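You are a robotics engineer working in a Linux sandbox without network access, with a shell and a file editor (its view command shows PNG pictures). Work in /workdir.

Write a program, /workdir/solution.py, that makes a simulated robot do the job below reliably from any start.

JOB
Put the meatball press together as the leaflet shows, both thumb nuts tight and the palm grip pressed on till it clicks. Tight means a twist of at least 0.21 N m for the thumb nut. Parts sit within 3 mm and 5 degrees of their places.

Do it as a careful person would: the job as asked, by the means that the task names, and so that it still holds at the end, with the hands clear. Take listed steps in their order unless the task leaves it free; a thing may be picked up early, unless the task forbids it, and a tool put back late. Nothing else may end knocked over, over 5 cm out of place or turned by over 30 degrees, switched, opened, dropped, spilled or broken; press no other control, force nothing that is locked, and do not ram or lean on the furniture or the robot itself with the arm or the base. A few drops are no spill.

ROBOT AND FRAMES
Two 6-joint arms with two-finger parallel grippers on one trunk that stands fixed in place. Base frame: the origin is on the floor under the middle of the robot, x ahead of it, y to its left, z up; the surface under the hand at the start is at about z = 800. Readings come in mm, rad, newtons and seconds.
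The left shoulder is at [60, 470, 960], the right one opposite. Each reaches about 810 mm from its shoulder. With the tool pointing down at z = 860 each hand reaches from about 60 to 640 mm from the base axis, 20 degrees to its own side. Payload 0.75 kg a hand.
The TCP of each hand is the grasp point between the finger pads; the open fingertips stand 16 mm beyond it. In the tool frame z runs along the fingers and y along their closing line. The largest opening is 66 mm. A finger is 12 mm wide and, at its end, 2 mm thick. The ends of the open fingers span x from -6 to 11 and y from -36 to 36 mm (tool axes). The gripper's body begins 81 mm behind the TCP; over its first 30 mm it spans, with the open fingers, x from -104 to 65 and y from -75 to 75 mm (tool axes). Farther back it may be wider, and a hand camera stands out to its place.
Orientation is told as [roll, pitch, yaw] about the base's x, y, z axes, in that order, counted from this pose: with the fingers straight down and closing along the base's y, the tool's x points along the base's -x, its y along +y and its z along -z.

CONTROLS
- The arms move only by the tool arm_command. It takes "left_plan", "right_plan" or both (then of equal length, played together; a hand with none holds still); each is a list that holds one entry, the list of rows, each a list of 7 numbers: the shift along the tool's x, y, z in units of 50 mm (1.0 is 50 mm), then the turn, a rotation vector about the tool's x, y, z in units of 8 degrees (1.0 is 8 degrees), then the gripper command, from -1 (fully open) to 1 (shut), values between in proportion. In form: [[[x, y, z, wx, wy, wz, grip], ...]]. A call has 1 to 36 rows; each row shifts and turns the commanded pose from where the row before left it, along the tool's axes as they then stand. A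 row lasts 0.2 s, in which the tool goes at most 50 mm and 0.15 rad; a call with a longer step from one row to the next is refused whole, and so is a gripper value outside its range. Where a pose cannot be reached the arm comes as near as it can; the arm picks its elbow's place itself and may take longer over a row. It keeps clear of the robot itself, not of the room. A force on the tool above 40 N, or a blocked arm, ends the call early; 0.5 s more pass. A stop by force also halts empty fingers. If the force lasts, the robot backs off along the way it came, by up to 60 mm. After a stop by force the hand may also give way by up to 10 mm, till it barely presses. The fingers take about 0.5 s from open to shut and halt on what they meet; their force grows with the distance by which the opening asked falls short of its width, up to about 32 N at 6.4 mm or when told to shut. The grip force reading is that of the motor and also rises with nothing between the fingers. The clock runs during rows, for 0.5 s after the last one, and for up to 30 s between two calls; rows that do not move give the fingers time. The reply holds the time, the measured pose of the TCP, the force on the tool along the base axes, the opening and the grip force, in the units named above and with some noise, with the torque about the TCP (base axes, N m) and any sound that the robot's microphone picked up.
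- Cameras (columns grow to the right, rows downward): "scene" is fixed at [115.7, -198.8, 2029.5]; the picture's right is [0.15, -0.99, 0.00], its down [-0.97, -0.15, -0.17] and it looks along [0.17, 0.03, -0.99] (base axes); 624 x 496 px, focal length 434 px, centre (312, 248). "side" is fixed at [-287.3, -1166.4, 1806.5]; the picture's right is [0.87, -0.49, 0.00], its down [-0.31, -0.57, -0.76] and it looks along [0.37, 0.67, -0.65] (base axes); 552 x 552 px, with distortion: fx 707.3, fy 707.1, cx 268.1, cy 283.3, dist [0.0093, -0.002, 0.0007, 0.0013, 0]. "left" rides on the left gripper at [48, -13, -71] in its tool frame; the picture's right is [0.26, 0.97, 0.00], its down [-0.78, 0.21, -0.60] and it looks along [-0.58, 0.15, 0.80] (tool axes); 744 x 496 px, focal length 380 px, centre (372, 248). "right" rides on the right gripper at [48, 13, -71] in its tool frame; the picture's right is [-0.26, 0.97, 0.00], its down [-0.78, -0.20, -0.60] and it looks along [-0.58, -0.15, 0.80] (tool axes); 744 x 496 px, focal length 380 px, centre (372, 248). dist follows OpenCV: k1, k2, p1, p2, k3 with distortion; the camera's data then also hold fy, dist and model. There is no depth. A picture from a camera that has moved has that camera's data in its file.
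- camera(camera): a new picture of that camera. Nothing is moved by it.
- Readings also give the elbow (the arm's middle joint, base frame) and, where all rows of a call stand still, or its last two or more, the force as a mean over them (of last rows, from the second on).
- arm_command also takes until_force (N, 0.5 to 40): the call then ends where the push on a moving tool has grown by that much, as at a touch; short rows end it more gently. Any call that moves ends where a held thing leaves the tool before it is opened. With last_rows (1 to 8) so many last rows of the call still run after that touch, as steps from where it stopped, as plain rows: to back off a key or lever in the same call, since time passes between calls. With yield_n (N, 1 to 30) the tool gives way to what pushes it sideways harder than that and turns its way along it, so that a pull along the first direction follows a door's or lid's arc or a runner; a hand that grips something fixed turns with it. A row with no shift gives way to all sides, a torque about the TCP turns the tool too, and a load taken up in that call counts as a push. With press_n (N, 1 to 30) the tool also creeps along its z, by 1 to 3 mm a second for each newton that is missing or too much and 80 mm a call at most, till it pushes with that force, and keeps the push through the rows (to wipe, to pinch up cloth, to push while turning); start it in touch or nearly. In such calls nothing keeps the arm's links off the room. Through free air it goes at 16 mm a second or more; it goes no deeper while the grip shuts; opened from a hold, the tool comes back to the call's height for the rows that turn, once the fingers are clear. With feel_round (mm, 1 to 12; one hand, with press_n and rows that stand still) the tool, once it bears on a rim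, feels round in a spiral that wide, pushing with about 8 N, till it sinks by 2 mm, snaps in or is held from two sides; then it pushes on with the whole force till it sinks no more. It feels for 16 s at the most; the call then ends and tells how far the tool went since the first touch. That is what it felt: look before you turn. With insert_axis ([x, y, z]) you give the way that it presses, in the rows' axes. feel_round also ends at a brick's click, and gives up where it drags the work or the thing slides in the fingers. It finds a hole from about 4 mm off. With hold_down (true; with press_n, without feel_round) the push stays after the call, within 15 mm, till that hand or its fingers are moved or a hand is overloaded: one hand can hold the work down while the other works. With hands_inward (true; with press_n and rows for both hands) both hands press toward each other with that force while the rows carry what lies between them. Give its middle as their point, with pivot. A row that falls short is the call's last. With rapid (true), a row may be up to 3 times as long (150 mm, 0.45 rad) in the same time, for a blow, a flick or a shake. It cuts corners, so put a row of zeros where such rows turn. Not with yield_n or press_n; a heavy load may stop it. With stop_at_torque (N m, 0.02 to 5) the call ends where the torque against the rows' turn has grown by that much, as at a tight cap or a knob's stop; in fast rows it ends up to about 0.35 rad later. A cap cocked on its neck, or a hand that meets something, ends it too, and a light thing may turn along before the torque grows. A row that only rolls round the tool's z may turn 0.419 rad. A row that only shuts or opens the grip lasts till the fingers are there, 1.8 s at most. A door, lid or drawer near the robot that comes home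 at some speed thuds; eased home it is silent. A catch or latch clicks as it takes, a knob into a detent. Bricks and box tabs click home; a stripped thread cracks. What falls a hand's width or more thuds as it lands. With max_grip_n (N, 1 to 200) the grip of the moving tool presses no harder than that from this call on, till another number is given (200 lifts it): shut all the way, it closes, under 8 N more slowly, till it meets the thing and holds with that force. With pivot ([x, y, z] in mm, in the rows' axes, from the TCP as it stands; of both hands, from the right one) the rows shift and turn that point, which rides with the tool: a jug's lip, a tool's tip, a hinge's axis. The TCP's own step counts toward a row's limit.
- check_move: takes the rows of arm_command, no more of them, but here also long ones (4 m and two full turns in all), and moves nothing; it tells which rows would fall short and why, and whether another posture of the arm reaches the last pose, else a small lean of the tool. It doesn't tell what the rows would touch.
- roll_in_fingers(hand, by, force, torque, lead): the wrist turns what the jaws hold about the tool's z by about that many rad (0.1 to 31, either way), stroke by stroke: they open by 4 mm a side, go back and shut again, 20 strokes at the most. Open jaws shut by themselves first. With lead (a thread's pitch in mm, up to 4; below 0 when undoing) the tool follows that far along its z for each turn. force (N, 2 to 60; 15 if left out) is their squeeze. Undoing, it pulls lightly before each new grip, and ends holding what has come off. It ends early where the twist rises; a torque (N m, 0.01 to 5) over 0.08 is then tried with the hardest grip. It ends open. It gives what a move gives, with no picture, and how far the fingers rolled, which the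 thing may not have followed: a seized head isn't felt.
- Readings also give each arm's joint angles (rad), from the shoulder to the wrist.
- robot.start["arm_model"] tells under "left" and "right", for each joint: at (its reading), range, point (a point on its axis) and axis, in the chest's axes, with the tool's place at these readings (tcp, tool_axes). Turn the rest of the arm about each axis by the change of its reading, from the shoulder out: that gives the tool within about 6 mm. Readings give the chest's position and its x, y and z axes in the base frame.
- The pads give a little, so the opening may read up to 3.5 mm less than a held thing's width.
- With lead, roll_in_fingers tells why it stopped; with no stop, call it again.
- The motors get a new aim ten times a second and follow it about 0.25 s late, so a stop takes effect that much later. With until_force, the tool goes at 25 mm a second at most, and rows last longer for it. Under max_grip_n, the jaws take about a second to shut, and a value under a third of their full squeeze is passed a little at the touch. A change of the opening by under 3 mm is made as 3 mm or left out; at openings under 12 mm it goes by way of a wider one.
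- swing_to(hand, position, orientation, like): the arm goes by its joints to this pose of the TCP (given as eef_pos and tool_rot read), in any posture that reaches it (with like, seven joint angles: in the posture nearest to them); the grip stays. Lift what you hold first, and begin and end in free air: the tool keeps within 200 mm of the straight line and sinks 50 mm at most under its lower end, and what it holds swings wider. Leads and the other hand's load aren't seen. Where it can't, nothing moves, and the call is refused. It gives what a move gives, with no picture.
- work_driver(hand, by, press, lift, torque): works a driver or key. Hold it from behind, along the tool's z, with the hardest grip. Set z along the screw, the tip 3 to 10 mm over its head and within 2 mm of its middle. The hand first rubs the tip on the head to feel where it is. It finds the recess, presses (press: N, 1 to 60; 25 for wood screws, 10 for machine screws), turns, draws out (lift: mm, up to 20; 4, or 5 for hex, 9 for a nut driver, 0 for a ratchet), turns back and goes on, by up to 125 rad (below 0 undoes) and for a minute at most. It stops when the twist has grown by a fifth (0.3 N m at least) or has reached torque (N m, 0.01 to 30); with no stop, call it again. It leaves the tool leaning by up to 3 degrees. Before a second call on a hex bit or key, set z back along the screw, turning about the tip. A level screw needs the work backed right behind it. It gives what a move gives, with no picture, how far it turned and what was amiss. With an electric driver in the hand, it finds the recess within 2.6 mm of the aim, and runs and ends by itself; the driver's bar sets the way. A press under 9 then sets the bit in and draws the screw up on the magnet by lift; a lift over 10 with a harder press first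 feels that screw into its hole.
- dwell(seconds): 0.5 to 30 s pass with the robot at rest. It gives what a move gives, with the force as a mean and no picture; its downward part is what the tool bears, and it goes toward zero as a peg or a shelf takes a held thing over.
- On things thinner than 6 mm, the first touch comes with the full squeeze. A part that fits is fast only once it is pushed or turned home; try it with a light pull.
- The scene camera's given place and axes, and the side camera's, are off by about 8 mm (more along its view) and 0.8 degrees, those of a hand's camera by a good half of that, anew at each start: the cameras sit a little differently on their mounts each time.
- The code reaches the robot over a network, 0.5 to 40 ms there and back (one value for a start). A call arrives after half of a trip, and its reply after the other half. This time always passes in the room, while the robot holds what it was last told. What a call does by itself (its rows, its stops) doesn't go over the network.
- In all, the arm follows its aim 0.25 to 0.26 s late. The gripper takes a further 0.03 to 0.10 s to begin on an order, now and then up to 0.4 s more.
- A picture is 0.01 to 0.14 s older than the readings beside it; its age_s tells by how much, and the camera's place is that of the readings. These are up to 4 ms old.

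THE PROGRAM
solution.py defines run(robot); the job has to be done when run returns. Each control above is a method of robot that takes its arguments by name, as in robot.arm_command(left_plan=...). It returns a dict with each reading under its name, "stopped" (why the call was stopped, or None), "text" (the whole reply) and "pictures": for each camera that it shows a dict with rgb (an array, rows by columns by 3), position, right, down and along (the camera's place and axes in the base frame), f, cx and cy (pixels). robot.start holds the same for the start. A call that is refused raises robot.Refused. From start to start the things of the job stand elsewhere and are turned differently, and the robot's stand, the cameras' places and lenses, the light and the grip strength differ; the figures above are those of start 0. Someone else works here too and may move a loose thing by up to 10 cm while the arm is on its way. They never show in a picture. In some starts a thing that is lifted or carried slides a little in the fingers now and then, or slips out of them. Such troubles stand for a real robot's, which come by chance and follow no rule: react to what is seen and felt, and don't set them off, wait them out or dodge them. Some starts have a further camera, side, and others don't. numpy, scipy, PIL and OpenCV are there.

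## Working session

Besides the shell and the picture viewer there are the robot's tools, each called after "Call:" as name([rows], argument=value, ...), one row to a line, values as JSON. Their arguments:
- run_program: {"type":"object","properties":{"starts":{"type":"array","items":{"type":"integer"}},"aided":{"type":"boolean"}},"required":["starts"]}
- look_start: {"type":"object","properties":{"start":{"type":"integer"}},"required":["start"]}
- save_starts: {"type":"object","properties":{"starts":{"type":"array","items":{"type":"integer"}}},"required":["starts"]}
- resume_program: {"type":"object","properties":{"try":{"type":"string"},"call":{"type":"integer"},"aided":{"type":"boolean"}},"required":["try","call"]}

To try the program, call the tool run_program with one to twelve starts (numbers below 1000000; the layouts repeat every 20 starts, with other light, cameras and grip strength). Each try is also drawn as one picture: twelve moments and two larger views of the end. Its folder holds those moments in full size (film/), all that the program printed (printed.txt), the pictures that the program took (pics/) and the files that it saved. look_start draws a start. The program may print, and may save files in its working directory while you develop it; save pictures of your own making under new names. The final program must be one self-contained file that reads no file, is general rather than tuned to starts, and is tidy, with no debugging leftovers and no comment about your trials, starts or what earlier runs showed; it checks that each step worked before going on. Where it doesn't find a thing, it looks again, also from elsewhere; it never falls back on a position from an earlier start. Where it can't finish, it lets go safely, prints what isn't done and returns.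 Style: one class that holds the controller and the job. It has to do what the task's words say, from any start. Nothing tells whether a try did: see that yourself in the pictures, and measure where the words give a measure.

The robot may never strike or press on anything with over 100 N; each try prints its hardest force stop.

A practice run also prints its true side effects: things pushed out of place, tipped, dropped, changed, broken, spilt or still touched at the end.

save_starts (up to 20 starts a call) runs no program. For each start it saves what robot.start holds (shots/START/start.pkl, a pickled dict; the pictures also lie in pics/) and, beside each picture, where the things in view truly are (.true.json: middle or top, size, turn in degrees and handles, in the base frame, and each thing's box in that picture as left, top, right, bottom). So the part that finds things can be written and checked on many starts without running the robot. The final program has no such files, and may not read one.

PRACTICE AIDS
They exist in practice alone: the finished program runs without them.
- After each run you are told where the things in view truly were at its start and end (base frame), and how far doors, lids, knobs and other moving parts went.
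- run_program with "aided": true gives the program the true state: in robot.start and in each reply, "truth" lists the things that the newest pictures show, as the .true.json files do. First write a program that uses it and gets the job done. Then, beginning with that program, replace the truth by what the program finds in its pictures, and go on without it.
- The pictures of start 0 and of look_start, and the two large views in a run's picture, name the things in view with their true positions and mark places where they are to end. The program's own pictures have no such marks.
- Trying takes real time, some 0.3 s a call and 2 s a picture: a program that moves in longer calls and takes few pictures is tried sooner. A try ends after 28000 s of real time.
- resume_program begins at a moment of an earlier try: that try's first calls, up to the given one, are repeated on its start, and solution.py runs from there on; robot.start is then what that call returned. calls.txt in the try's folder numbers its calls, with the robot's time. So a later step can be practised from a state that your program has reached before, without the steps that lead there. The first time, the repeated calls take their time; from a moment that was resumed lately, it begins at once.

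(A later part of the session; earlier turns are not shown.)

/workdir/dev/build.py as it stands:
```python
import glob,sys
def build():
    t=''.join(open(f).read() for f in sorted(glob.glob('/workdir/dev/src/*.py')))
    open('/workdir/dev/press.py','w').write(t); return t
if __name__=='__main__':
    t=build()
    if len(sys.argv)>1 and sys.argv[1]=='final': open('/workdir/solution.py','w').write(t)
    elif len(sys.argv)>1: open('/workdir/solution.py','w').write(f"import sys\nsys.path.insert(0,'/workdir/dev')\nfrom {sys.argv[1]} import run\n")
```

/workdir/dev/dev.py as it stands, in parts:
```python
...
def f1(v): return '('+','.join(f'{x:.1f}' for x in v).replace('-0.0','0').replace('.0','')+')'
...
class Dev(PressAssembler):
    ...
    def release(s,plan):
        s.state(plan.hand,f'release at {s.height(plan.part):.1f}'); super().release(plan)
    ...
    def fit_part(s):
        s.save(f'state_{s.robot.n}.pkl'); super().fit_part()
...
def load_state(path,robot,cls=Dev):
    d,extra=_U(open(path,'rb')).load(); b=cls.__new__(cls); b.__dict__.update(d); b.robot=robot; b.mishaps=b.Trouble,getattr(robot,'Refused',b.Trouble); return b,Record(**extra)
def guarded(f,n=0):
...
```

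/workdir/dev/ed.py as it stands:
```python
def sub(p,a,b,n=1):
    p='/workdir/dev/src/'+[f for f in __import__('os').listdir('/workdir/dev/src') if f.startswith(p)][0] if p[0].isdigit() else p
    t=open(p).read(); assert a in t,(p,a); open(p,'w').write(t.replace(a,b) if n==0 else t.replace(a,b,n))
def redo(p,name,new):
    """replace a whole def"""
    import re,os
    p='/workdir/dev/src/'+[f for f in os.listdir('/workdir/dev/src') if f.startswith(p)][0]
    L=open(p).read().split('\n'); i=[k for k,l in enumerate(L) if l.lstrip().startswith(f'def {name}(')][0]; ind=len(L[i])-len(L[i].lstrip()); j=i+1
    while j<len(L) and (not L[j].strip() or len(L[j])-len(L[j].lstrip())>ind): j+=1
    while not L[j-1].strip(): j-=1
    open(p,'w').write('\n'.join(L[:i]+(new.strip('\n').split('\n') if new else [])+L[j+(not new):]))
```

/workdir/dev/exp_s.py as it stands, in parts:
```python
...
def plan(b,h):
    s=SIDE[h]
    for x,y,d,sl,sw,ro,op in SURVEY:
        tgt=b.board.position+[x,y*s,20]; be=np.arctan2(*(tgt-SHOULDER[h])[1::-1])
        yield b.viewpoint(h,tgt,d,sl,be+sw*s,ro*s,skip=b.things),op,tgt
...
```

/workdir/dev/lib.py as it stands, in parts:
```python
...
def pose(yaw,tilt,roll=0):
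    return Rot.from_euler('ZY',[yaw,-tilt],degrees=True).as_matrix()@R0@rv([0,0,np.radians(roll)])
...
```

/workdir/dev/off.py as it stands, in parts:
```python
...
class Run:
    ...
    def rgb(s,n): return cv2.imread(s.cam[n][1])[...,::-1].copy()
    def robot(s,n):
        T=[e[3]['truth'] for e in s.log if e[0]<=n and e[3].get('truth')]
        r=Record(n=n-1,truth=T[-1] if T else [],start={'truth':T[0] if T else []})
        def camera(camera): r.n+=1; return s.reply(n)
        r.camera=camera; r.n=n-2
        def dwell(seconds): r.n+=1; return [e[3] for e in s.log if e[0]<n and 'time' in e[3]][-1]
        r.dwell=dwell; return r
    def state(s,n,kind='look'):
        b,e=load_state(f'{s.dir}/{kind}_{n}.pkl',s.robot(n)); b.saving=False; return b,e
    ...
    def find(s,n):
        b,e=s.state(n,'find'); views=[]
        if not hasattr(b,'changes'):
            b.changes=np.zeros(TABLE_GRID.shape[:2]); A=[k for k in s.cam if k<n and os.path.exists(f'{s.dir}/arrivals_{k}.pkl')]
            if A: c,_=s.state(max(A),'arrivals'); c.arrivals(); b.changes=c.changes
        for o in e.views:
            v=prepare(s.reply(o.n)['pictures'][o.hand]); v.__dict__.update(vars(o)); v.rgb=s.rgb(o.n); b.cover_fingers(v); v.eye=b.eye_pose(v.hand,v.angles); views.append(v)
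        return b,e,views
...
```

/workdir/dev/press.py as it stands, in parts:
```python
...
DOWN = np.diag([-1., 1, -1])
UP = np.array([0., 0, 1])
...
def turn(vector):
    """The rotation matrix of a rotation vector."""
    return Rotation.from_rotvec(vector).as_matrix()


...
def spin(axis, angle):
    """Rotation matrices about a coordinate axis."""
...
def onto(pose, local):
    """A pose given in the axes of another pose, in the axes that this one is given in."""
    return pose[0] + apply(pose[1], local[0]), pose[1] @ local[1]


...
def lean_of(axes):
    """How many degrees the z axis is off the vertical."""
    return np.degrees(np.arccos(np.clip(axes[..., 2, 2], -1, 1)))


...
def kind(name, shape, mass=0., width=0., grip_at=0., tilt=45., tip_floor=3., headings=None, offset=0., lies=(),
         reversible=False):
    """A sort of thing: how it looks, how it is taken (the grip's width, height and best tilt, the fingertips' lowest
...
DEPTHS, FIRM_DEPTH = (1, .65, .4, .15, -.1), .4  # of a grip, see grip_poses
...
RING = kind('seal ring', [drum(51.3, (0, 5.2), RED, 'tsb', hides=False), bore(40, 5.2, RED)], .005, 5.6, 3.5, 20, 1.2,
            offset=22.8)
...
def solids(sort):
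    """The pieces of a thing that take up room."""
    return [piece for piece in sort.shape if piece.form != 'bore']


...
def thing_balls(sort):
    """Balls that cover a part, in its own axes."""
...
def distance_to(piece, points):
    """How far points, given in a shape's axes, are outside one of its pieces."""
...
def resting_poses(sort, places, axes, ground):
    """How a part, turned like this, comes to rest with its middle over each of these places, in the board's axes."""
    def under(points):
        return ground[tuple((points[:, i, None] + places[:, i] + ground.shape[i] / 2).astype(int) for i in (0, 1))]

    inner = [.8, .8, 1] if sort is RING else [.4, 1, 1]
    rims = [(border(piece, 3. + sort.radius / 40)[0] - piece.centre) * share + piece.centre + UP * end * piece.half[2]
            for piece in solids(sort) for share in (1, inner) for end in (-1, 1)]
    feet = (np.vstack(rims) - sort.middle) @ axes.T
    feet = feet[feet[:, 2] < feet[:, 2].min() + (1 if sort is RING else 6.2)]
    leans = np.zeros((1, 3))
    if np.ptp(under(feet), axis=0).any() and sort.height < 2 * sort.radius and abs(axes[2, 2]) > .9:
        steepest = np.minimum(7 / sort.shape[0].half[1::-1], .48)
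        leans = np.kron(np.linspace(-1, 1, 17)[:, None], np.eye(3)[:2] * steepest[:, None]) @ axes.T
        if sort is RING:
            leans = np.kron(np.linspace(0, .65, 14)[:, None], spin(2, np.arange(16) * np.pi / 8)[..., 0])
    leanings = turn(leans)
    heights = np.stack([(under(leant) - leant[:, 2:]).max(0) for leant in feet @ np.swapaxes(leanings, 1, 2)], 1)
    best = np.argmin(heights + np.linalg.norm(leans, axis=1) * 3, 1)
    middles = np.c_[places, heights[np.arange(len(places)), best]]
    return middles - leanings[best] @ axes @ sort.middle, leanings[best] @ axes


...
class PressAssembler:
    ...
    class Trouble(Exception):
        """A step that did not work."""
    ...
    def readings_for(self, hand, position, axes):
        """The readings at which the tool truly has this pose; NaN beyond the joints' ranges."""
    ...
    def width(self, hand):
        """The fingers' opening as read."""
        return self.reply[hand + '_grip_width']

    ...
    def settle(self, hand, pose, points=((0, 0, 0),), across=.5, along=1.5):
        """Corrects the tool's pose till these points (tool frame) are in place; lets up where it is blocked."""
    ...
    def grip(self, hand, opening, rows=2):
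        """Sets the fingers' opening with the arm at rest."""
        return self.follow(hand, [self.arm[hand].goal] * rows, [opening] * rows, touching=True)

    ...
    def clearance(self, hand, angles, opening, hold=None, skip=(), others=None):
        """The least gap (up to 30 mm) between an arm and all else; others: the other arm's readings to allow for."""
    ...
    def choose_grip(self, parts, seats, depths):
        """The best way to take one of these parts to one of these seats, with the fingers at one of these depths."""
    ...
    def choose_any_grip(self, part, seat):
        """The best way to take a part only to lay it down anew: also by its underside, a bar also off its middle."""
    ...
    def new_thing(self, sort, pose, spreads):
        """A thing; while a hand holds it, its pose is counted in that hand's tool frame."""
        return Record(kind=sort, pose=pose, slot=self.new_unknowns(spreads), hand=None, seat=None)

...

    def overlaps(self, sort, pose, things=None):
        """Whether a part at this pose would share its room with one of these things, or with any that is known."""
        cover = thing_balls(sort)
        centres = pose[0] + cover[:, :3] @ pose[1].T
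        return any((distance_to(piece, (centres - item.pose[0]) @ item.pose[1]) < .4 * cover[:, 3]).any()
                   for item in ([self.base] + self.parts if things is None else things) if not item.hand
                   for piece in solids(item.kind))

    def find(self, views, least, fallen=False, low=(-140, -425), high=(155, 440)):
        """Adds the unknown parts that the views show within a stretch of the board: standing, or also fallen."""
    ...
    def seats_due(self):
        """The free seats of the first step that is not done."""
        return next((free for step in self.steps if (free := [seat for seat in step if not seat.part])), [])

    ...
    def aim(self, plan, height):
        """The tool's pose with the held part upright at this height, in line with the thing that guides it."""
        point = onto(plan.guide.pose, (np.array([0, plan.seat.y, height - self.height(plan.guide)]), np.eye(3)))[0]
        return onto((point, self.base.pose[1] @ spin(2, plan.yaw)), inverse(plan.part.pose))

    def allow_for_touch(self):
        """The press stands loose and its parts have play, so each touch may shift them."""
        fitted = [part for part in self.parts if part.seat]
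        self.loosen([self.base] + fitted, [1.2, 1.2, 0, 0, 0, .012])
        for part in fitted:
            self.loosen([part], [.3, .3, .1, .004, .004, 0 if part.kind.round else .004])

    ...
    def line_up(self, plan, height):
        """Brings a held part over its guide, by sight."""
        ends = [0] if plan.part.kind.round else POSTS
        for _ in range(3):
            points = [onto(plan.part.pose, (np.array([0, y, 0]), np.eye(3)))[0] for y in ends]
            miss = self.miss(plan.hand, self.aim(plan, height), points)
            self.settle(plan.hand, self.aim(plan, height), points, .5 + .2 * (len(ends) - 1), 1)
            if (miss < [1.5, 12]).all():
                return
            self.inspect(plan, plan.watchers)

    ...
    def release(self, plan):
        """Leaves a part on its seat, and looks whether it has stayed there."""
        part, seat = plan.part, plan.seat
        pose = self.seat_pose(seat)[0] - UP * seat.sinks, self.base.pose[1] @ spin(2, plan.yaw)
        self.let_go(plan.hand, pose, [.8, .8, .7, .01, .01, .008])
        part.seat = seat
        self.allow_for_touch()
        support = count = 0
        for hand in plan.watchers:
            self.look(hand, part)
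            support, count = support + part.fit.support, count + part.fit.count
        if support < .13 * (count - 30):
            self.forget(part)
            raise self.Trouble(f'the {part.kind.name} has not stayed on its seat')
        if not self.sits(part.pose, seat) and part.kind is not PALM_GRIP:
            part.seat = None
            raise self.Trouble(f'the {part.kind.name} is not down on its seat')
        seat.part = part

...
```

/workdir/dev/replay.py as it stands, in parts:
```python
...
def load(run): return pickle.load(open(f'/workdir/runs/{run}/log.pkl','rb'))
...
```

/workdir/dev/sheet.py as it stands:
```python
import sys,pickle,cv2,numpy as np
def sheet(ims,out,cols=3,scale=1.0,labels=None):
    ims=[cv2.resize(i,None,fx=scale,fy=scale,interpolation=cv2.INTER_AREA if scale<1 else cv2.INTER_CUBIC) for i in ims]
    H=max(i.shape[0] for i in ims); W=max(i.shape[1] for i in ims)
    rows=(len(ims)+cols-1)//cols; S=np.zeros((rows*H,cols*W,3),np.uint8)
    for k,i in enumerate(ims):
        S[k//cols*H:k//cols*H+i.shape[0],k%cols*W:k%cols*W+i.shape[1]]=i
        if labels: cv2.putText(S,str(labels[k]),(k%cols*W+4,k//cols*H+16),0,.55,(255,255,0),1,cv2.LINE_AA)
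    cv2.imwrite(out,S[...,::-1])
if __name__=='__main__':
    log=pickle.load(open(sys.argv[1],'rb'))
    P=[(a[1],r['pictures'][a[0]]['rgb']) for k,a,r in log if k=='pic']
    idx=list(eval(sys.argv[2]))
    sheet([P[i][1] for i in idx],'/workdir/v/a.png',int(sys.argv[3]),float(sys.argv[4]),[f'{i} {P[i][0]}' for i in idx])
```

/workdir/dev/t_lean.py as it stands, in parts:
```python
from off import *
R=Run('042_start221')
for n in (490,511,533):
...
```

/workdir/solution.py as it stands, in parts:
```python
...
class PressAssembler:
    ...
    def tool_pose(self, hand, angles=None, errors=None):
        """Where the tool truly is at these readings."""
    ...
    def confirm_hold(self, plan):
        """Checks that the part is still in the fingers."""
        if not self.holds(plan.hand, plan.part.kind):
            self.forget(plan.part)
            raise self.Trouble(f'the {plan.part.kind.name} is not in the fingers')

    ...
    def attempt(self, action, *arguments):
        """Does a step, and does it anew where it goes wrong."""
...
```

```bash
cd /workdir/dev && cat > t_lean2.py <<'E'
from off import *
R=Run('042_start221')
b,e,views=R.find(490); b.find(views,*e.a); b.tried=[]
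ring=[p for p in b.parts if p.kind is RING][0]; seat=b.seats_due()[0]
def tell(p):
    if np.isinf(p.cost): return 'inf'
    z=p.grip[1][:,2]; P,A=onto(p.origin,p.grip)
    return f'{p.hand} cost {p.cost:.1f} d{p.depth} tilt {np.degrees(np.arccos(-z[2])):.0f} world tilt {lean_of(A@DOWN):.0f} at {f1(P-b.base.pose[0])}'
def go(tag):
    print(tag,tell(b.choose_grip([ring],[seat],DEPTHS[:1])),'|',tell(b.choose_grip([ring],[seat],DEPTHS)),'|',tell(b.choose_any_grip(ring,seat)),flush=True)
go('found')
for off,z,tilt in ((9,103,35),(18,99,31)):
  for a in np.radians(np.arange(0,360,45)):
    d=np.array([np.cos(a),np.sin(a),0]); A=turn(np.cross(UP,d)*np.radians(tilt))
    ring.pose=onto(b.base.pose,(d*off+UP*z-A@RING.middle,A)); go(f'{off} {np.degrees(a):.0f} ov {b.overlaps(RING,ring.pose,[i for i in [b.base]+b.parts if i is not ring])}')
E
export OPENBLAS_NUM_THREADS=1; time python3 t_lean2.py
```

```text
  FOUND seal ring 0.38 at(-5.7,6.5,102.7) e(0.3,-0.5,-0.3) t34/35
  missing [] real 4
found left cost 15.5 d1 tilt 25 world tilt 41 at (2.3,1.3,129.2) | left cost 15.5 d1.0 tilt 25 world tilt 41 at (2.3,1.3,129.2) | right cost 13.6 d1.0 tilt 40 world tilt 50 at (-0.2,-2,129)
9 0 ov False left cost 14.5 d1 tilt 25 world tilt 42 at (-0.2,-0.7,129.7) | left cost 14.5 d1.0 tilt 25 world tilt 42 at (-0.2,-0.7,129.7) | left cost 21.5 d1.0 tilt 30 world tilt 31 at (2,-10.8,128.1)
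9 45 ov False left cost 13.4 d1 tilt 10 world tilt 35 at (4.5,-4.9,128.7) | left cost 13.4 d1.0 tilt 10 world tilt 35 at (4.5,-4.9,128.7) | left cost 11.7 d1.0 tilt 10 world tilt 35 at (4.5,-4.9,128.7)
9 90 ov False left cost 14.0 d1 tilt 25 world tilt 42 at (5.4,-1.8,127.3) | left cost 14.0 d1.0 tilt 25 world tilt 42 at (5.4,-1.8,127.3) | left cost 12.9 d1.0 tilt 40 world tilt 46 at (0.6,-0.6,129.5)
9 135 ov False left cost 13.1 d1 tilt 20 world tilt 41 at (0.2,-0.2,129.6) | left cost 13.1 d1.0 tilt 20 world tilt 41 at (0.2,-0.2,129.6) | right cost 11.4 d1.0 tilt 40 world tilt 53 at (-3.8,-3.8,129.1)
9 180 ov False left cost 14.6 d1 tilt 20 world tilt 43 at (0.2,-1.9,129.6) | left cost 14.6 d1.0 tilt 20 world tilt 43 at (0.2,-1.9,129.6) | right cost 11.3 d1.0 tilt 20 world tilt 40 at (0.2,2.1,129.6)
9 225 ov False left cost 14.3 d1 tilt 20 world tilt 41 at (-3.6,5.3,127.4) | left cost 14.3 d1.0 tilt 20 world tilt 41 at (-3.6,5.3,127.4) | left cost 12.8 d1.0 tilt 40 world tilt 53 at (-5.9,9,125.3)
9 270 ov False right cost 16.8 d1 tilt 40 world tilt 51 at (-8.6,2.9,125.8) | right cost 16.8 d1.0 tilt 40 world tilt 51 at (-8.6,2.9,125.8) | right cost 12.4 d1.0 tilt 40 world tilt 51 at (-8.6,2.9,125.8)
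9 315 ov False left cost 28.9 d1 tilt 50 world tilt 45 at (-3.9,-2.2,128.8) | left cost 28.9 d1.0 tilt 50 world tilt 45 at (-3.9,-2.2,128.8) | left cost 22.8 d1.0 tilt 50 world tilt 45 at (-3.9,-2.2,128.8)
18 0 ov True left cost 10.8 d1 tilt 30 world tilt 34 at (41.2,13.9,100.4) | left cost 10.8 d1.0 tilt 30 world tilt 34 at (41.2,13.9,100.4) | left cost 8.8 d1.0 tilt 30 world tilt 34 at (41.2,13.9,100.4)
18 45 ov True left cost 11.7 d1 tilt 10 world tilt 33 at (31.9,31.9,99.8) | left cost 11.7 d1.0 tilt 10 world tilt 33 at (31.9,31.9,99.8) | left cost 9.5 d1.0 tilt 10 world tilt 33 at (31.9,31.9,99.8)
18 90 ov True left cost 13.6 d1 tilt 30 world tilt 29 at (-17.1,38.9,101.8) | left cost 13.6 d1.0 tilt 30 world tilt 29 at (-17.1,38.9,101.8) | left cost 11.5 d1.0 tilt 40 world tilt 35 at (-18.8,37.3,101.2)
18 135 ov True left cost 10.8 d1 tilt 20 world tilt 35 at (-35.9,27,99.6) | left cost 10.8 d1.0 tilt 20 world tilt 35 at (-35.9,27,99.6) | left cost 9.1 d1.0 tilt 0 world tilt 31 at (-35.4,27.5,100.1)
18 180 ov True left cost 8.3 d1 tilt 15 world tilt 36 at (-45.1,-7.3,101.6) | left cost 8.3 d1.0 tilt 15 world tilt 36 at (-45.1,-7.3,101.6) | left cost 7.1 d1.0 tilt 10 world tilt 34 at (-44.7,-8.6,101.4)
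18 225 ov True left cost 7.6 d1 tilt 15 world tilt 30 at (-34.4,-30.7,101.1) | left cost 7.6 d1.0 tilt 15 world tilt 30 at (-34.4,-30.7,101.1) | left cost 6.5 d1.0 tilt 20 world tilt 32 at (-35.2,-29.6,101.5)
18 270 ov True left cost 5.4 d1 tilt 30 world tilt 20 at (-17.9,-38.7,105.9) | left cost 5.4 d1.0 tilt 30 world tilt 20 at (-17.9,-38.7,105.9) | left cost 2.9 d1.0 tilt 40 world tilt 30 at (-17.3,-39.5,105)
18 315 ov True right cost 8.4 d1 tilt 35 world tilt 60 at (39.7,-19,104.1) | right cost 8.4 d1.0 tilt 35 world tilt 60 at (39.7,-19,104.1) | right cost 3.8 d1.0 tilt 40 world tilt 65 at (39.5,-20.1,103.4)
real	3m49.820s
user	3m37.903s
sys	0m0.734s
```

```bash
cd /workdir/dev && python3 - <<'E'
from ed import *
sub('07','np.linspace(0, .65, 14)','np.linspace(0, .8, 17)')
redo('40','overlaps','''
    def overlaps(self, sort, pose, things=None):
        """Whether a part at this pose would share its room with one of these things, or with any that is known."""
        cover = thing_balls(sort)
        centres, cores = pose[0] + cover[:, :3] @ pose[1].T, np.minimum(.4 * cover[:, 3], cover[:, 3] - 3)
        return any((distance_to(piece, (centres - item.pose[0]) @ item.pose[1]) < cores).any()
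                   for item in ([self.base] + self.parts if things is None else things) if not item.hand
                   for piece in solids(item.kind))
''')
sub('50','''    def allow_for_touch(self):''','''    def free_aim(self, plan, height):
        """The aim, provided that the hand has room there; for that the ring, which rights itself, may be tipped."""
        hand, part = plan.hand, plan.part
        tips, skip = (np.radians(np.arange(-8, 9)), [plan.guide]) if part.kind is RING else (np.zeros(1), [])
        pivot, swings = part.pose[0] + part.pose[1] @ part.kind.middle, spin(1, tips)
        positions, axes = onto(self.aim(plan, height), (pivot - swings @ pivot, swings))
        gaps = self.clearance(hand, self.readings_for(hand, positions, axes), self.width(hand), skip=skip, others=())
        best = np.argmax(np.minimum(gaps, 3) - 20 * np.abs(tips))
        if gaps[best] < -2:
            raise self.Trouble(f'the hand has no room, as the {part.kind.name} now lies in the fingers')
        return positions[best], axes[best]

    def allow_for_touch(self):''')
sub('50','''            miss = self.miss(plan.hand, self.aim(plan, height), points)
            self.settle(plan.hand, self.aim(plan, height), points, .5 + .2 * (len(ends) - 1), 1)
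''','''            pose = self.free_aim(plan, height)
            miss = self.miss(plan.hand, pose, points)
            self.settle(plan.hand, pose, points, .5 + .2 * (len(ends) - 1), 1)
''')
sub('50','''        if support < .13 * (count - 30):''','''        if support < (.55 if part.kind is RING else .13) * (count - 30):''')
E
python3 build.py; cat > t_free.py <<'E'
from off import *
for name in ('042_start221','042_start231'):
    R=Run(name)
    for f in sorted(glob.glob(R.dir+'/line_*.pkl')):
        n=int(f.split('_')[-1][:-4]); b,e=R.state(n,'line'); plan=e.plan; h=plan.hand
        g=lambda p:b.clearance(h,b.readings_for(h,*p)[None],b.width(h),skip=[plan.guide],others=())[0]
        a=b.aim(plan,e.height); q=b.free_aim(plan,e.height)
        print(name,n,f'aim gap {g(a):.1f} tilt {lean_of(a[1]@DOWN):.1f}; free gap {g(q):.1f} tilt {lean_of(q[1]@DOWN):.1f}',f1(onto(q,plan.part.pose)[0]-onto(a,plan.part.pose)[0]))
E
export OPENBLAS_NUM_THREADS=1; python3 t_free.py; grep -h -A3 "release at 10[678]" ../runs/03[2367]*/trace.txt | grep -E "^  #[0-9]+ [lr] B" | grep -E "at\([^)]*,9[5-9]" | awk '{print $4}' | tr '\n' ' '
```

```text
042_start221 406 aim gap 5.0 tilt 23.1; free gap 5.0 tilt 23.1 (0,0,0)
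042_start221 432 aim gap -3.2 tilt 28.2; free gap 3.2 tilt 22.2 (0,-0.3,0)
042_start221 444 aim gap -4.9 tilt 29.4; free gap 2.7 tilt 22.4 (0.1,-0.3,0)
042_start231 340 aim gap 5.4 tilt 20.2; free gap 5.4 tilt 20.2 (0,0,0)
042_start231 359 aim gap 3.1 tilt 20.2; free gap 3.1 tilt 20.2 (0,0,0)
042_start231 372 aim gap 3.1 tilt 20.1; free gap 3.1 tilt 20.1 (0,0,0)
65/26/s2 81/39/s7 73/28/s5 74/42/s7 70/28/s2 64/31/s2 50/18/s4 66/18/s1 73/26/s5 73/29/s5 71/26/s3 72/31/s3 66/28/s2 53/33/s8 72/27/s6 70/25/s0 65/28/s4 67/32/s2 70/27/s2 69/36/s7 71/22/s6 74/28/s1 55/16/s1 79/34/s1 71/29/s2 74/33/s2 71/28/s2 65/34/s3 71/28/s3 72/40/s2 
```

```bash
cd /workdir/dev && cat > exp_ring2.py <<'E'
from dev import *
import json
CFG=json.load(open('/workdir/dev/exp_ring2.json'))
class X(Dev):
    def lower(s,plan):
        if s.offsets:
            off=s.offsets.pop(0); h=plan.hand; s.tried=s.tried[-1:]
            P,A=s.aim(plan,off[2]); s.settle(h,(P+[*off[:2],0],A),across=2,along=2)
            s.grip(h,16,3); s.grip(h,0,4); print(f'  DROP #{s.robot.n}',off,s.width(h),flush=True)
            s.confirm_hold(plan)
        super().lower(plan)
    def free_aim(s,plan,height):
        q=super().free_aim(plan,height); print(f'  free_aim {height:.1f} tilt {lean_of(s.aim(plan,height)[1]@DOWN):.1f}->{lean_of(q[1]@DOWN):.1f}'); return q
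    def settle(s,hand,pose,*a,**k):
        super().settle(hand,pose,*a,**k)
        if s.arm[hand].held and s.arm[hand].held.kind is RING: s.state(hand,'settled '+f1(s.tool_pose(hand)[0]-pose[0]))
def f(t):
    b,e=load_state(f'/workdir/runs/{CFG["run"]}/line_{CFG["n"]}.pkl',t,X); b.reply=t.start; b.offsets=CFG['offsets']
    first=[e.plan]
    def step():
        if first:
            plan=first.pop(); b.lower(plan); b.release(plan)
        else: b.fit_part()
    while not b.steps[4][0].part: b.attempt(step)
    print('ring together')
run=guarded(f,CFG['n'])
E
echo '{"run":"042_start221","n":432,"offsets":[]}' > exp_ring2.json; python3 build.py exp_ring2; cat ../solution.py; sed -n 430,434p ../runs/042_start221/calls.txt | cut -c1-100
```

```text
import sys
sys.path.insert(0,'/workdir/dev')
from exp_ring2 import run
430 696.5 s camera
431 697.7 s dwell
432 697.7 s camera
433 700.8 s dwell
434 701.7 s arm_command
```

Call:
resume_program(try="042_start221", call=432, aided=true)

```text
start 221: the program ran to its end; ended at 733 s after 36 calls; force stops 0; side effects: none; picture: runs/043_start221/film.png
truly, at the start (base frame, mm): catch cup middle [448.0, 408.0, 827.0], turned -90.0 degrees; cradle plate middle [460.0, 267.0, 824.0], turned -90.0 degrees; brass die middle [448.0, -88.0, 822.0], turned -90.0 degrees; seal ring middle [448.0, -173.0, 819.0], turned -90.0 degrees; press barrel middle [448.0, -263.0, 838.0], turned -90.0 degrees; press plunger middle [320.0, -126.0, 863.0], turned -19.0 degrees; bridge bar middle [384.0, 267.0, 822.0], turned -90.0 degrees; short spacer middle [281.0, 366.0, 826.0], turned 76.0 degrees; long spacer middle [387.0, 426.0, 848.0], turned -138.0 degrees; short spacer middle [384.0, 383.0, 835.0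], turned -95.0 degrees; long spacer middle [331.0, 177.0, 848.0], turned -110.0 degrees; thumb nut middle [282.0, -190.0, 810.0], turned 32.0 degrees; thumb nut middle [348.0, -221.0, 816.0], turned -90.0 degrees; palm grip middle [388.0, -299.0, 825.0], turned -7.0 degrees; press base middle [398.0, 62.0, 902.0], turned -90.0 degrees; draining board middle [398.0, 62.0, 812.0], turned -90.0 degrees
truly, at the end (base frame, mm): catch cup middle [397.0, 62.0, 847.0], turned 29.0 degrees; cradle plate middle [397.0, 63.0, 888.0], turned -90.0 degrees; brass die middle [398.0, 62.0, 902.0], turned 161.0 degrees; seal ring middle [397.0, 62.0, 906.0], turned 73.0 degrees; press barrel middle [448.0, -263.0, 838.0], turned -90.0 degrees; press plunger middle [320.0, -126.0, 863.0], turned -19.0 degrees; bridge bar middle [384.0, 267.0, 822.0], turned -90.0 degrees; short spacer middle [398.0, 125.0, 855.0], turned -144.0 degrees; long spacer middle [387.0, 426.0, 848.0], turned -138.0 degrees; short spacer middle [399.0, 0.0, 855.0], turned -173.0 degrees; long spacer middle [331.0, 177.0, 848.0], turned -110.0 degrees; thumb nut middle [282.0, -190.0, 810.0], turned 32.0 degrees; thumb nut middle [348.0, -221.0, 816.0], turned -90.0 degrees; palm grip middle [388.0, -299.0, 825.0], turned -7.0 degrees; press base middle [398.0, 62.0, 902.0], turned -90.0 degrees; draining board middle [398.0, 62.0, 812.0], turned -90.0 degrees
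ring together
end #468 real 1242
```

```bash
cd /workdir/dev && cut -c1-150 ../runs/043_start221/trace.txt; echo '{"run":"042_start231","n":340,"offsets":[[-18,5,125],[8,-6,122],[3,14,125],[30,0,125],[0,-28,125],[-45,10,125]]}' > exp_ring2.json
```

```text
  free_aim 110.5 tilt 28.2->25.2
  #435 settled (0.3,0.4,-0.5) F(-8,-10.4,-2.1) w3.7
  #437 l B29/23/s1
  #439 r B70/35/s1
      held 79/37/s1 at(-0.1,0.6,112.6) e(-0.1,0.6,-0.4) t3/2
  free_aim 106.5 tilt 28.5->22.5
  #448 settled (-0.4,-0.4,-2) F(11.6,15.1,-0.6) w3.7
  #450 l B34/25/s1
  #452 r B74/36/s1
      held 66/31/s0 at(-1.2,-0.2,107.4) e(-0.2,-0.2,-0.6) t6/5
  free_aim 106.5 tilt 28.4->22.4
  #461 settled (-0.2,0,-0.3) F(0.8,1.4,-1.5) w3.7
  #461 release at 106.2 F(0.8,1.4,-1.5) w3.7
  #466 l B36/39/s1 81/31/s2 at(-0.3,-0.3,97.1) e(0.7,-0.3,0.1) t1/0
  #468 r B94/54/s1 74/26/s2 at(-0.9,0,97.5) e(0.1,0,0.5) t1/0
ring together
end #468 real 1242
```

Call:
resume_program(try="042_start231", call=340, aided=true)

```text
start 231: the program ran to its end; ended at 1783 s after 599 calls; force stops 0; side effects: none; picture: runs/044_start231/film.png
truly, at the start (base frame, mm): catch cup middle [448.0, 358.0, 827.0], turned -90.0 degrees; cradle plate middle [460.0, 217.0, 824.0], turned -90.0 degrees; brass die middle [375.0, -220.0, 822.0], turned 56.0 degrees; seal ring middle [448.0, -223.0, 819.0], turned -90.0 degrees; press barrel middle [450.0, -349.0, 838.0], turned -150.0 degrees; press plunger middle [390.0, -153.0, 863.0], turned 0.0 degrees; bridge bar middle [384.0, 217.0, 822.0], turned -90.0 degrees; short spacer middle [280.0, 140.0, 826.0], turned -97.0 degrees; long spacer middle [374.0, 330.0, 848.0], turned -23.0 degrees; short spacer middle [315.0, 193.0, 835.0], turned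 -176.0 degrees; long spacer middle [309.0, 331.0, 848.0], turned -113.0 degrees; thumb nut middle [518.0, -40.0, 807.0], turned -153.0 degrees; thumb nut middle [315.0, -267.0, 816.0], turned 3.0 degrees; palm grip middle [348.0, -336.0, 825.0], turned -90.0 degrees; press base middle [398.0, 12.0, 902.0], turned -90.0 degrees; draining board middle [398.0, 12.0, 812.0], turned -90.0 degrees
truly, at the end (base frame, mm): catch cup middle [400.0, 10.0, 847.0], turned 22.0 degrees; cradle plate middle [400.0, 11.0, 888.0], turned -92.0 degrees; brass die middle [400.0, 10.0, 902.0], turned -79.0 degrees; seal ring middle [437.0, -7.0, 850.0], turned -48.0 degrees; press barrel middle [450.0, -349.0, 838.0], turned -150.0 degrees; press plunger middle [390.0, -153.0, 863.0], turned 0.0 degrees; bridge bar middle [384.0, 217.0, 822.0], turned -90.0 degrees; short spacer middle [398.0, -51.0, 855.0], turned 147.0 degrees; long spacer middle [374.0, 330.0, 848.0], turned -23.0 degrees; short spacer middle [401.0, 72.0, 855.0], turned -161.0 degrees; long spacer middle [309.0, 331.0, 848.0], turned -113.0 degrees; thumb nut middle [518.0, -40.0, 807.0], turned -153.0 degrees; thumb nut middle [315.0, -267.0, 816.0], turned 3.0 degrees; palm grip middle [348.0, -336.0, 825.0], turned -90.0 degrees; black meatball middle [587.0, 399.0, 815.0], turned -148.0 degrees; black meatball middle [589.0, 429.0, 814.0], turned 145.0 degrees
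DROP #345 [-18, 5, 125] 0.0
Trouble: the seal ring is not in the fingers
ARRIVED #350 (12,-108,20) (-88,-28,20) true
FOUND seal ring 0.52 at(-61.7,-7.3,16.3) e(2.2,1.8,-0.7) t37/143
DROP #396 [8, -6, 122] 0.0
Trouble: the seal ring is not in the fingers
ARRIVED #399 (12,-108,20) true
FOUND seal ring 0.45 at(8.6,-10.8,102.1) e(1.4,0.1,0.1) t41/139
Trouble: the seal ring had to be shifted to make room for the fingers
Trouble: the seal ring is not where it was
ARRIVED #437 (12,-108,20) true
Trouble: not found: seal ring
ARRIVED #500 (12,-108,20) true
Trouble: not found: seal ring
ARRIVED #563 (12,-108,20) true
Trouble: not found: seal ring
ARRIVED #626 (12,-108,20) true
Trouble: not found: seal ring
ARRIVED #689 (12,-108,20) true
Trouble: not found: seal ring
ARRIVED #752 (12,-108,20) true
Trouble: not found: seal ring
ARRIVED #815 (8,-108,20) true
Trouble: not found: seal ring
ARRIVED #878 (8,-108,20) true
Trouble: not found: seal ring
press.PressAssembler.Trouble: a step went wrong 12 times
end #939 real 2316
```

```bash
cd /workdir/dev && sed -n 1,75p ../runs/044_start231/trace.txt | cut -c1-150; ls ../runs/044_start231/film; ls ../runs/044_start231/pics | sed -n '1,3p;$p'
```

```text
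  #343 settled (-0.8,0.3,1.2) F(11.1,14.8,0.7) w4.2
  DROP #345 [-18, 5, 125] 0.0
Trouble: the seal ring is not in the fingers
  ARRIVED #350 (12,-108,20) (-88,-28,20) true
  #353 r B31/71/s2
  #356 r B35/75/s8
  #359 r B29/69/s2
  missing ['seal ring'] real 719
  #362 r B27/38/s1
  #365 r B39/66/s11
  #368 r B30/43/s1
  FOUND seal ring 0.52 at(-61.7,-7.3,16.3) e(2.2,1.8,-0.7) t37/143
  missing [] real 742
== seal ring left (-170,20,0) y0 cost 3.1 #368 t620 real 745 d1 
  #372 l B30/15/s3 42/38/s4 at(-61.6,-9.2,16.4) e(2.3,-0.1,-0.6) t37/143
  #377 l B28/23/s5 35/25/s6 at(-61.9,-9.1,16.6) e(2,0,-0.4) t37/143
  #382 gripped 32.5 N F(-0.1,-0.3,-0.3) w4.2
  #385 l B26/24/s4
      held 1/0/s0! at(-63,-10.2,60.4) e(9.8,-1.9,-7.6) t37/121
  #389 r B31/40/s7 seal ring:1/0/s0!
  #391 l B42/16/s3
      held 5/3/s1! at(2.1,-1.8,138) e(4,2.2,-11) t1/150
  #394 settled (0.8,-1.2,0.3) F(-7.9,11.2,-1.8) w4.2
  DROP #396 [8, -6, 122] 0.0
Trouble: the seal ring is not in the fingers
  ARRIVED #399 (12,-108,20) true
  #402 r B31/73/s2
  #405 r B39/84/s5
  #408 r B46/114/s73!
  missing ['seal ring'] real 859
  #411 r B28/64/s2
  #414 r B40/70/s18
  #417 r B46/124/s68!
  FOUND seal ring 0.45 at(8.6,-10.8,102.1) e(1.4,0.1,0.1) t41/139
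  missing [] real 883
== seal ring right (80,20,0) y0 cost 27.2 #417 t722 real 905 d0.15 {'lightly': True}
  #420 r B28/23/s0 55/45/s2 at(8.4,-10.6,101.7) e(1.2,0.3,-0.3) t41/139 cradle plate:20/17/s1!
  #424 r B32/14/s8 47/33/s7 at(8.1,-10.5,101.9) e(0.9,0.3,-0.1) t40/139 cradle plate:13/7/s1!
  #426 gripped 33.3 N F(-5.2,-4.1,1.5) w3.4
  #429 settled (1.5,-0.3,-0.1) F(-12.3,-6.7,0.3) w3.4
Trouble: the seal ring had to be shifted to make room for the fingers
== seal ring right (10,30,0) y0 cost 3.7 #432 t772 real 963 d1 
  #435 r B30/15/s3 5/4/s2! at(44,-30.7,101.9) e(6.7,-13.4,60.9) t40/128 thumb nut:8/3/s0!
Trouble: the seal ring is not where it was
  ARRIVED #437 (12,-108,20) true
  #440 r B32/75/s4
  #443 r B39/82/s12
  #446 r B27/65/s2
  missing ['seal ring'] real 994
  #449 r B59/135/s77!
  #452 r B37/96/s11
  #455 r B53/107/s76!
  missing ['seal ring'] real 1018
  #458 r B30/73/s1
  #461 r B38/68/s17
  #464 r B57/28/s2
  #467 r B83/20/s2
  #470 r B69/11/s1
  #473 r B-
  #476 r B47/59/s5
  missing ['seal ring'] real 1065
  #480 l B37/91/s26 bridge bar:12/8/s6!
  #483 l B35/61/s8 bridge bar:72/54/s58!
  #486 l B33/62/s16 bridge bar:65/89/s48!
  #489 l B54/17/s1
  #492 l B59/9/s1
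  #495 l B50/22/s3
  #498 l B42/64/s2
  missing ['seal ring'] real 1127
Trouble: not found: seal ring
  ARRIVED #500 (12,-108,20) true
  #503 r B40/93/s23
  #506 r B47/103/s21
  #509 r B49/119/s44
  missing ['seal ring'] real 1161
00_0s.png
01_57s.png
02_145s.png
03_238s.png
04_342s.png
05_550s.png
06_753s.png
07_1035s.png
08_1165s.png
09_1375s.png
10_1548s.png
11_1783s.png
377_right.json
377_right.png
388_scene.json
992_left.png
```

View /workdir/runs/044_start231/film.png

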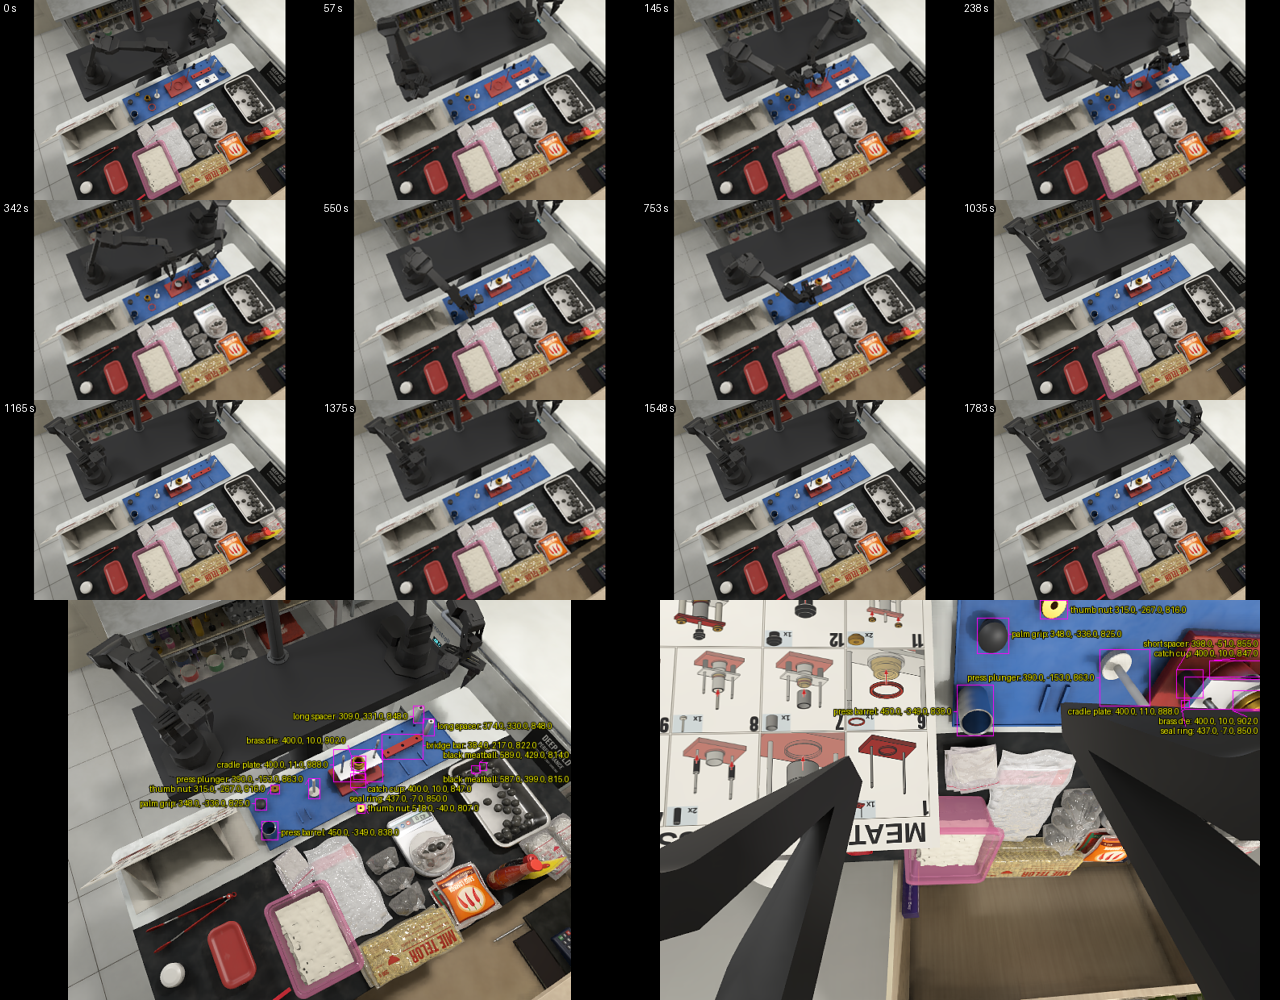

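```bash
cd /workdir/dev && export OPENBLAS_NUM_THREADS=1 && cat > t_see.py <<'E'
from off import *
R=Run(sys.argv[1]); ns=list(eval(sys.argv[2])); sheet([R.rgb(n) for n in ns],'/workdir/v/a.png',int(sys.argv[3]),float(sys.argv[4]),ns)
E
python3 t_see.py 044_start231 "(377,385,389,391,446,449)" 2 .9
```

```text
(no output)
```

View /workdir/v/a.png

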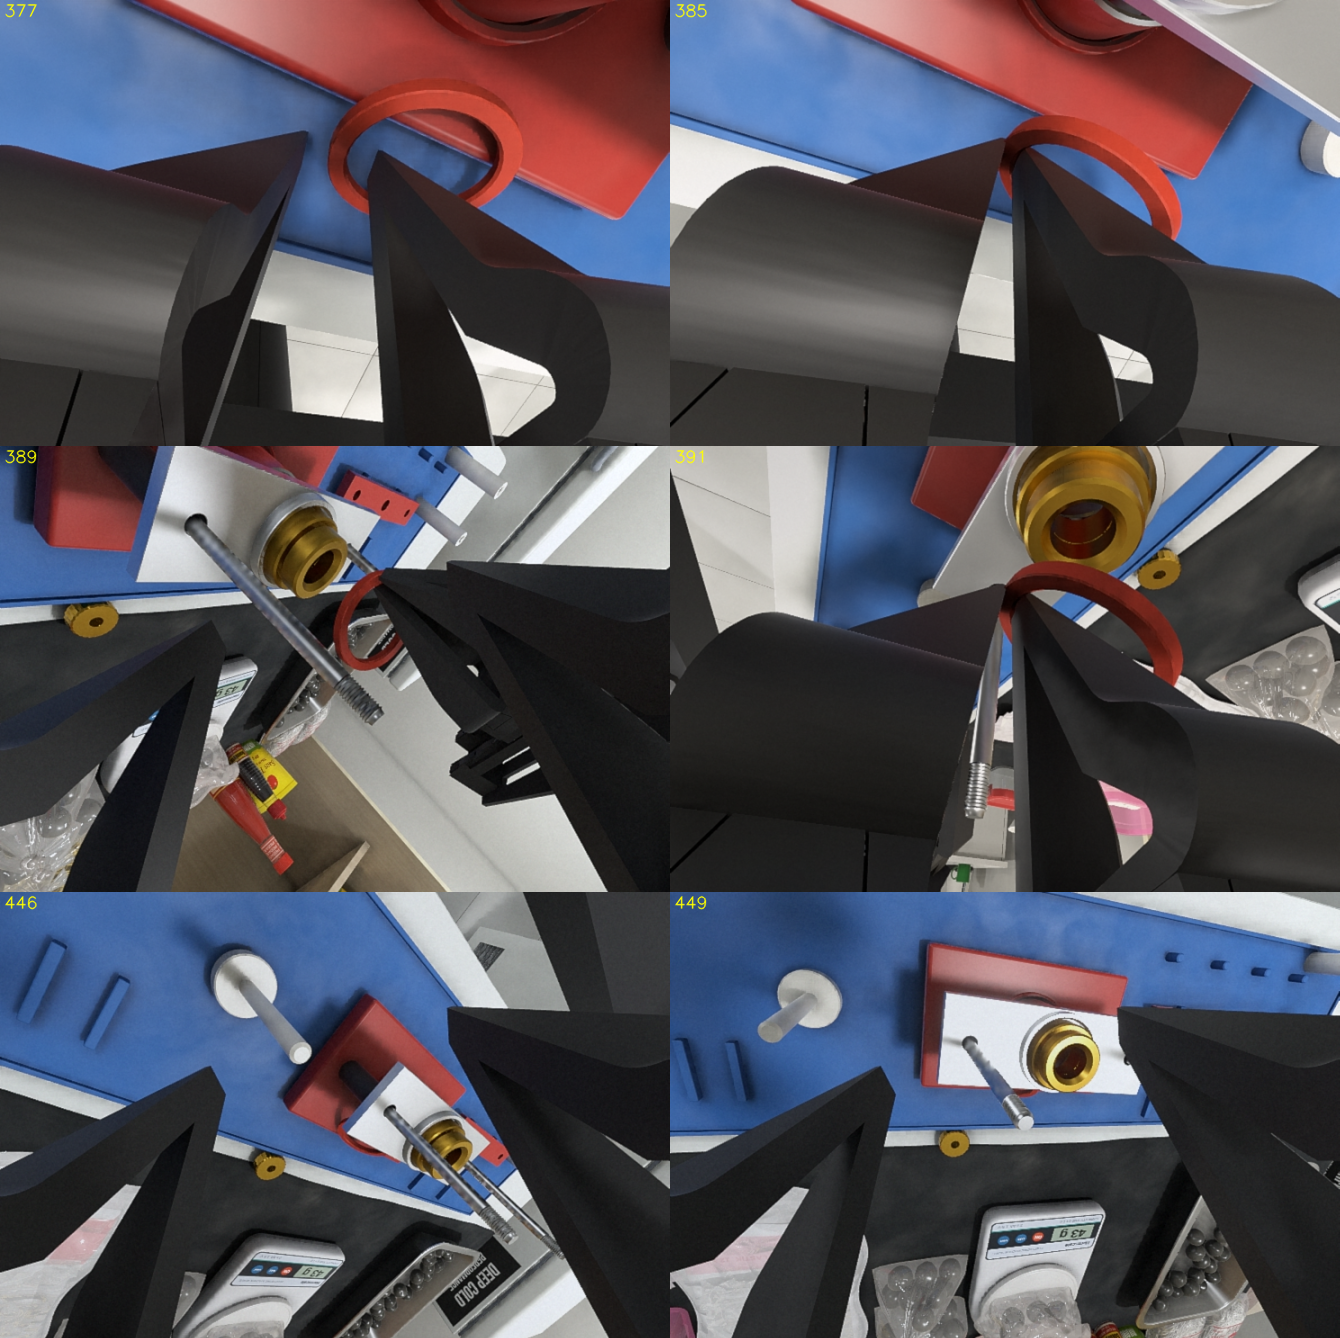

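```bash
cd /workdir/dev && cat > t_lean3.py <<'E'
from off import *
R=Run('044_start231')
b,e=R.state(446,'find'); b.tried=[]; b.unseen=[]
print([t for t in R.log[-1][3].get('truth',[]) if 'ring' in t['name']] or [t for n,k,a,r in R.log if n==446 for t in r['truth'] if 'ring' in t['name']])
ring=b.new_thing(RING,None,[1]*6); b.parts.append(ring); seat=b.seats_due()[0]
def tell(p):
    if np.isinf(p.cost): return 'inf'
    z=p.grip[1][:,2]; P,A=onto(p.origin,p.grip)
    return f'{p.hand} cost {p.cost:.1f} d{p.depth} tilt {np.degrees(np.arccos(-z[2])):.0f} world tilt {lean_of(A@DOWN):.0f} at {f1(P-b.base.pose[0])}'
for off,z,tilt in ((41,41,52),(34,44,75)):
  for a in np.radians([-25,0,180,205]):
    d=np.array([np.cos(a),np.sin(a),0]); A=turn(np.cross(UP,d)*np.radians(tilt))
    ring.pose=onto(b.base.pose,(d*off+UP*z-A@RING.middle,A))
    print(f'{off} {np.degrees(a):.0f} ov {b.overlaps(RING,ring.pose,[i for i in [b.base]+b.parts if i is not ring])}',tell(b.choose_grip([ring],[seat],DEPTHS)),'|',tell(b.choose_any_grip(ring,seat)),flush=True)
E
export OPENBLAS_NUM_THREADS=1; time python3 t_lean3.py
```

```text
[{'name': 'seal ring', 'centre': [437.0, -7.0, 850.0], 'size': [51.0, 50.0, 5.0], 'yaw': -48.0, 'tilt': 128, 'foot_top_z': [824.0, 876.0]}]
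41 -25 ov False right cost 11.9 d1.0 tilt 30 world tilt 31 at (47.9,-43.4,41.4) | right cost 9.3 d1.0 tilt 30 world tilt 31 at (47.9,-43.4,41.4)
41 0 ov False left cost 13.1 d1.0 tilt 50 world tilt 53 at (59.9,17.4,33.1) | left cost 7.1 d1.0 tilt 50 world tilt 53 at (59.9,17.4,33.1)
41 180 ov False left cost 2.5 d1.0 tilt 20 world tilt 32 at (-55.3,22.8,49.5) | left cost 1.3 d1.0 tilt 30 world tilt 23 at (-56.1,22.6,48.6)
41 205 ov False left cost 2.4 d1.0 tilt 20 world tilt 33 at (-62.5,-5.4,44.9) | left cost 1.2 d1.0 tilt 30 world tilt 24 at (-61.4,-4.1,47)
34 -25 ov False right cost 20.7 d1.0 tilt 40 world tilt 50 at (40.2,-7.7,68.5) | right cost 16.4 d1.0 tilt 40 world tilt 50 at (40.2,-7.7,68.5)
34 0 ov False left cost 21.0 d1.0 tilt 55 world tilt 33 at (43.2,25.2,44.5) | right cost 22.0 d1.0 tilt 60 world tilt 40 at (49.4,-22.8,39.5)
34 180 ov False left cost 3.2 d1.0 tilt 25 world tilt 51 at (-51.3,22.4,43.8) | left cost 1.8 d1.0 tilt 40 world tilt 36 at (-49.8,23.1,47.5)
34 205 ov False left cost 3.0 d1.0 tilt 25 world tilt 51 at (-56.2,-2,41.9) | left cost 1.6 d1.0 tilt 40 world tilt 37 at (-55.3,-0.5,45.6)
real	1m30.808s
user	1m28.467s
sys	0m0.432s
```

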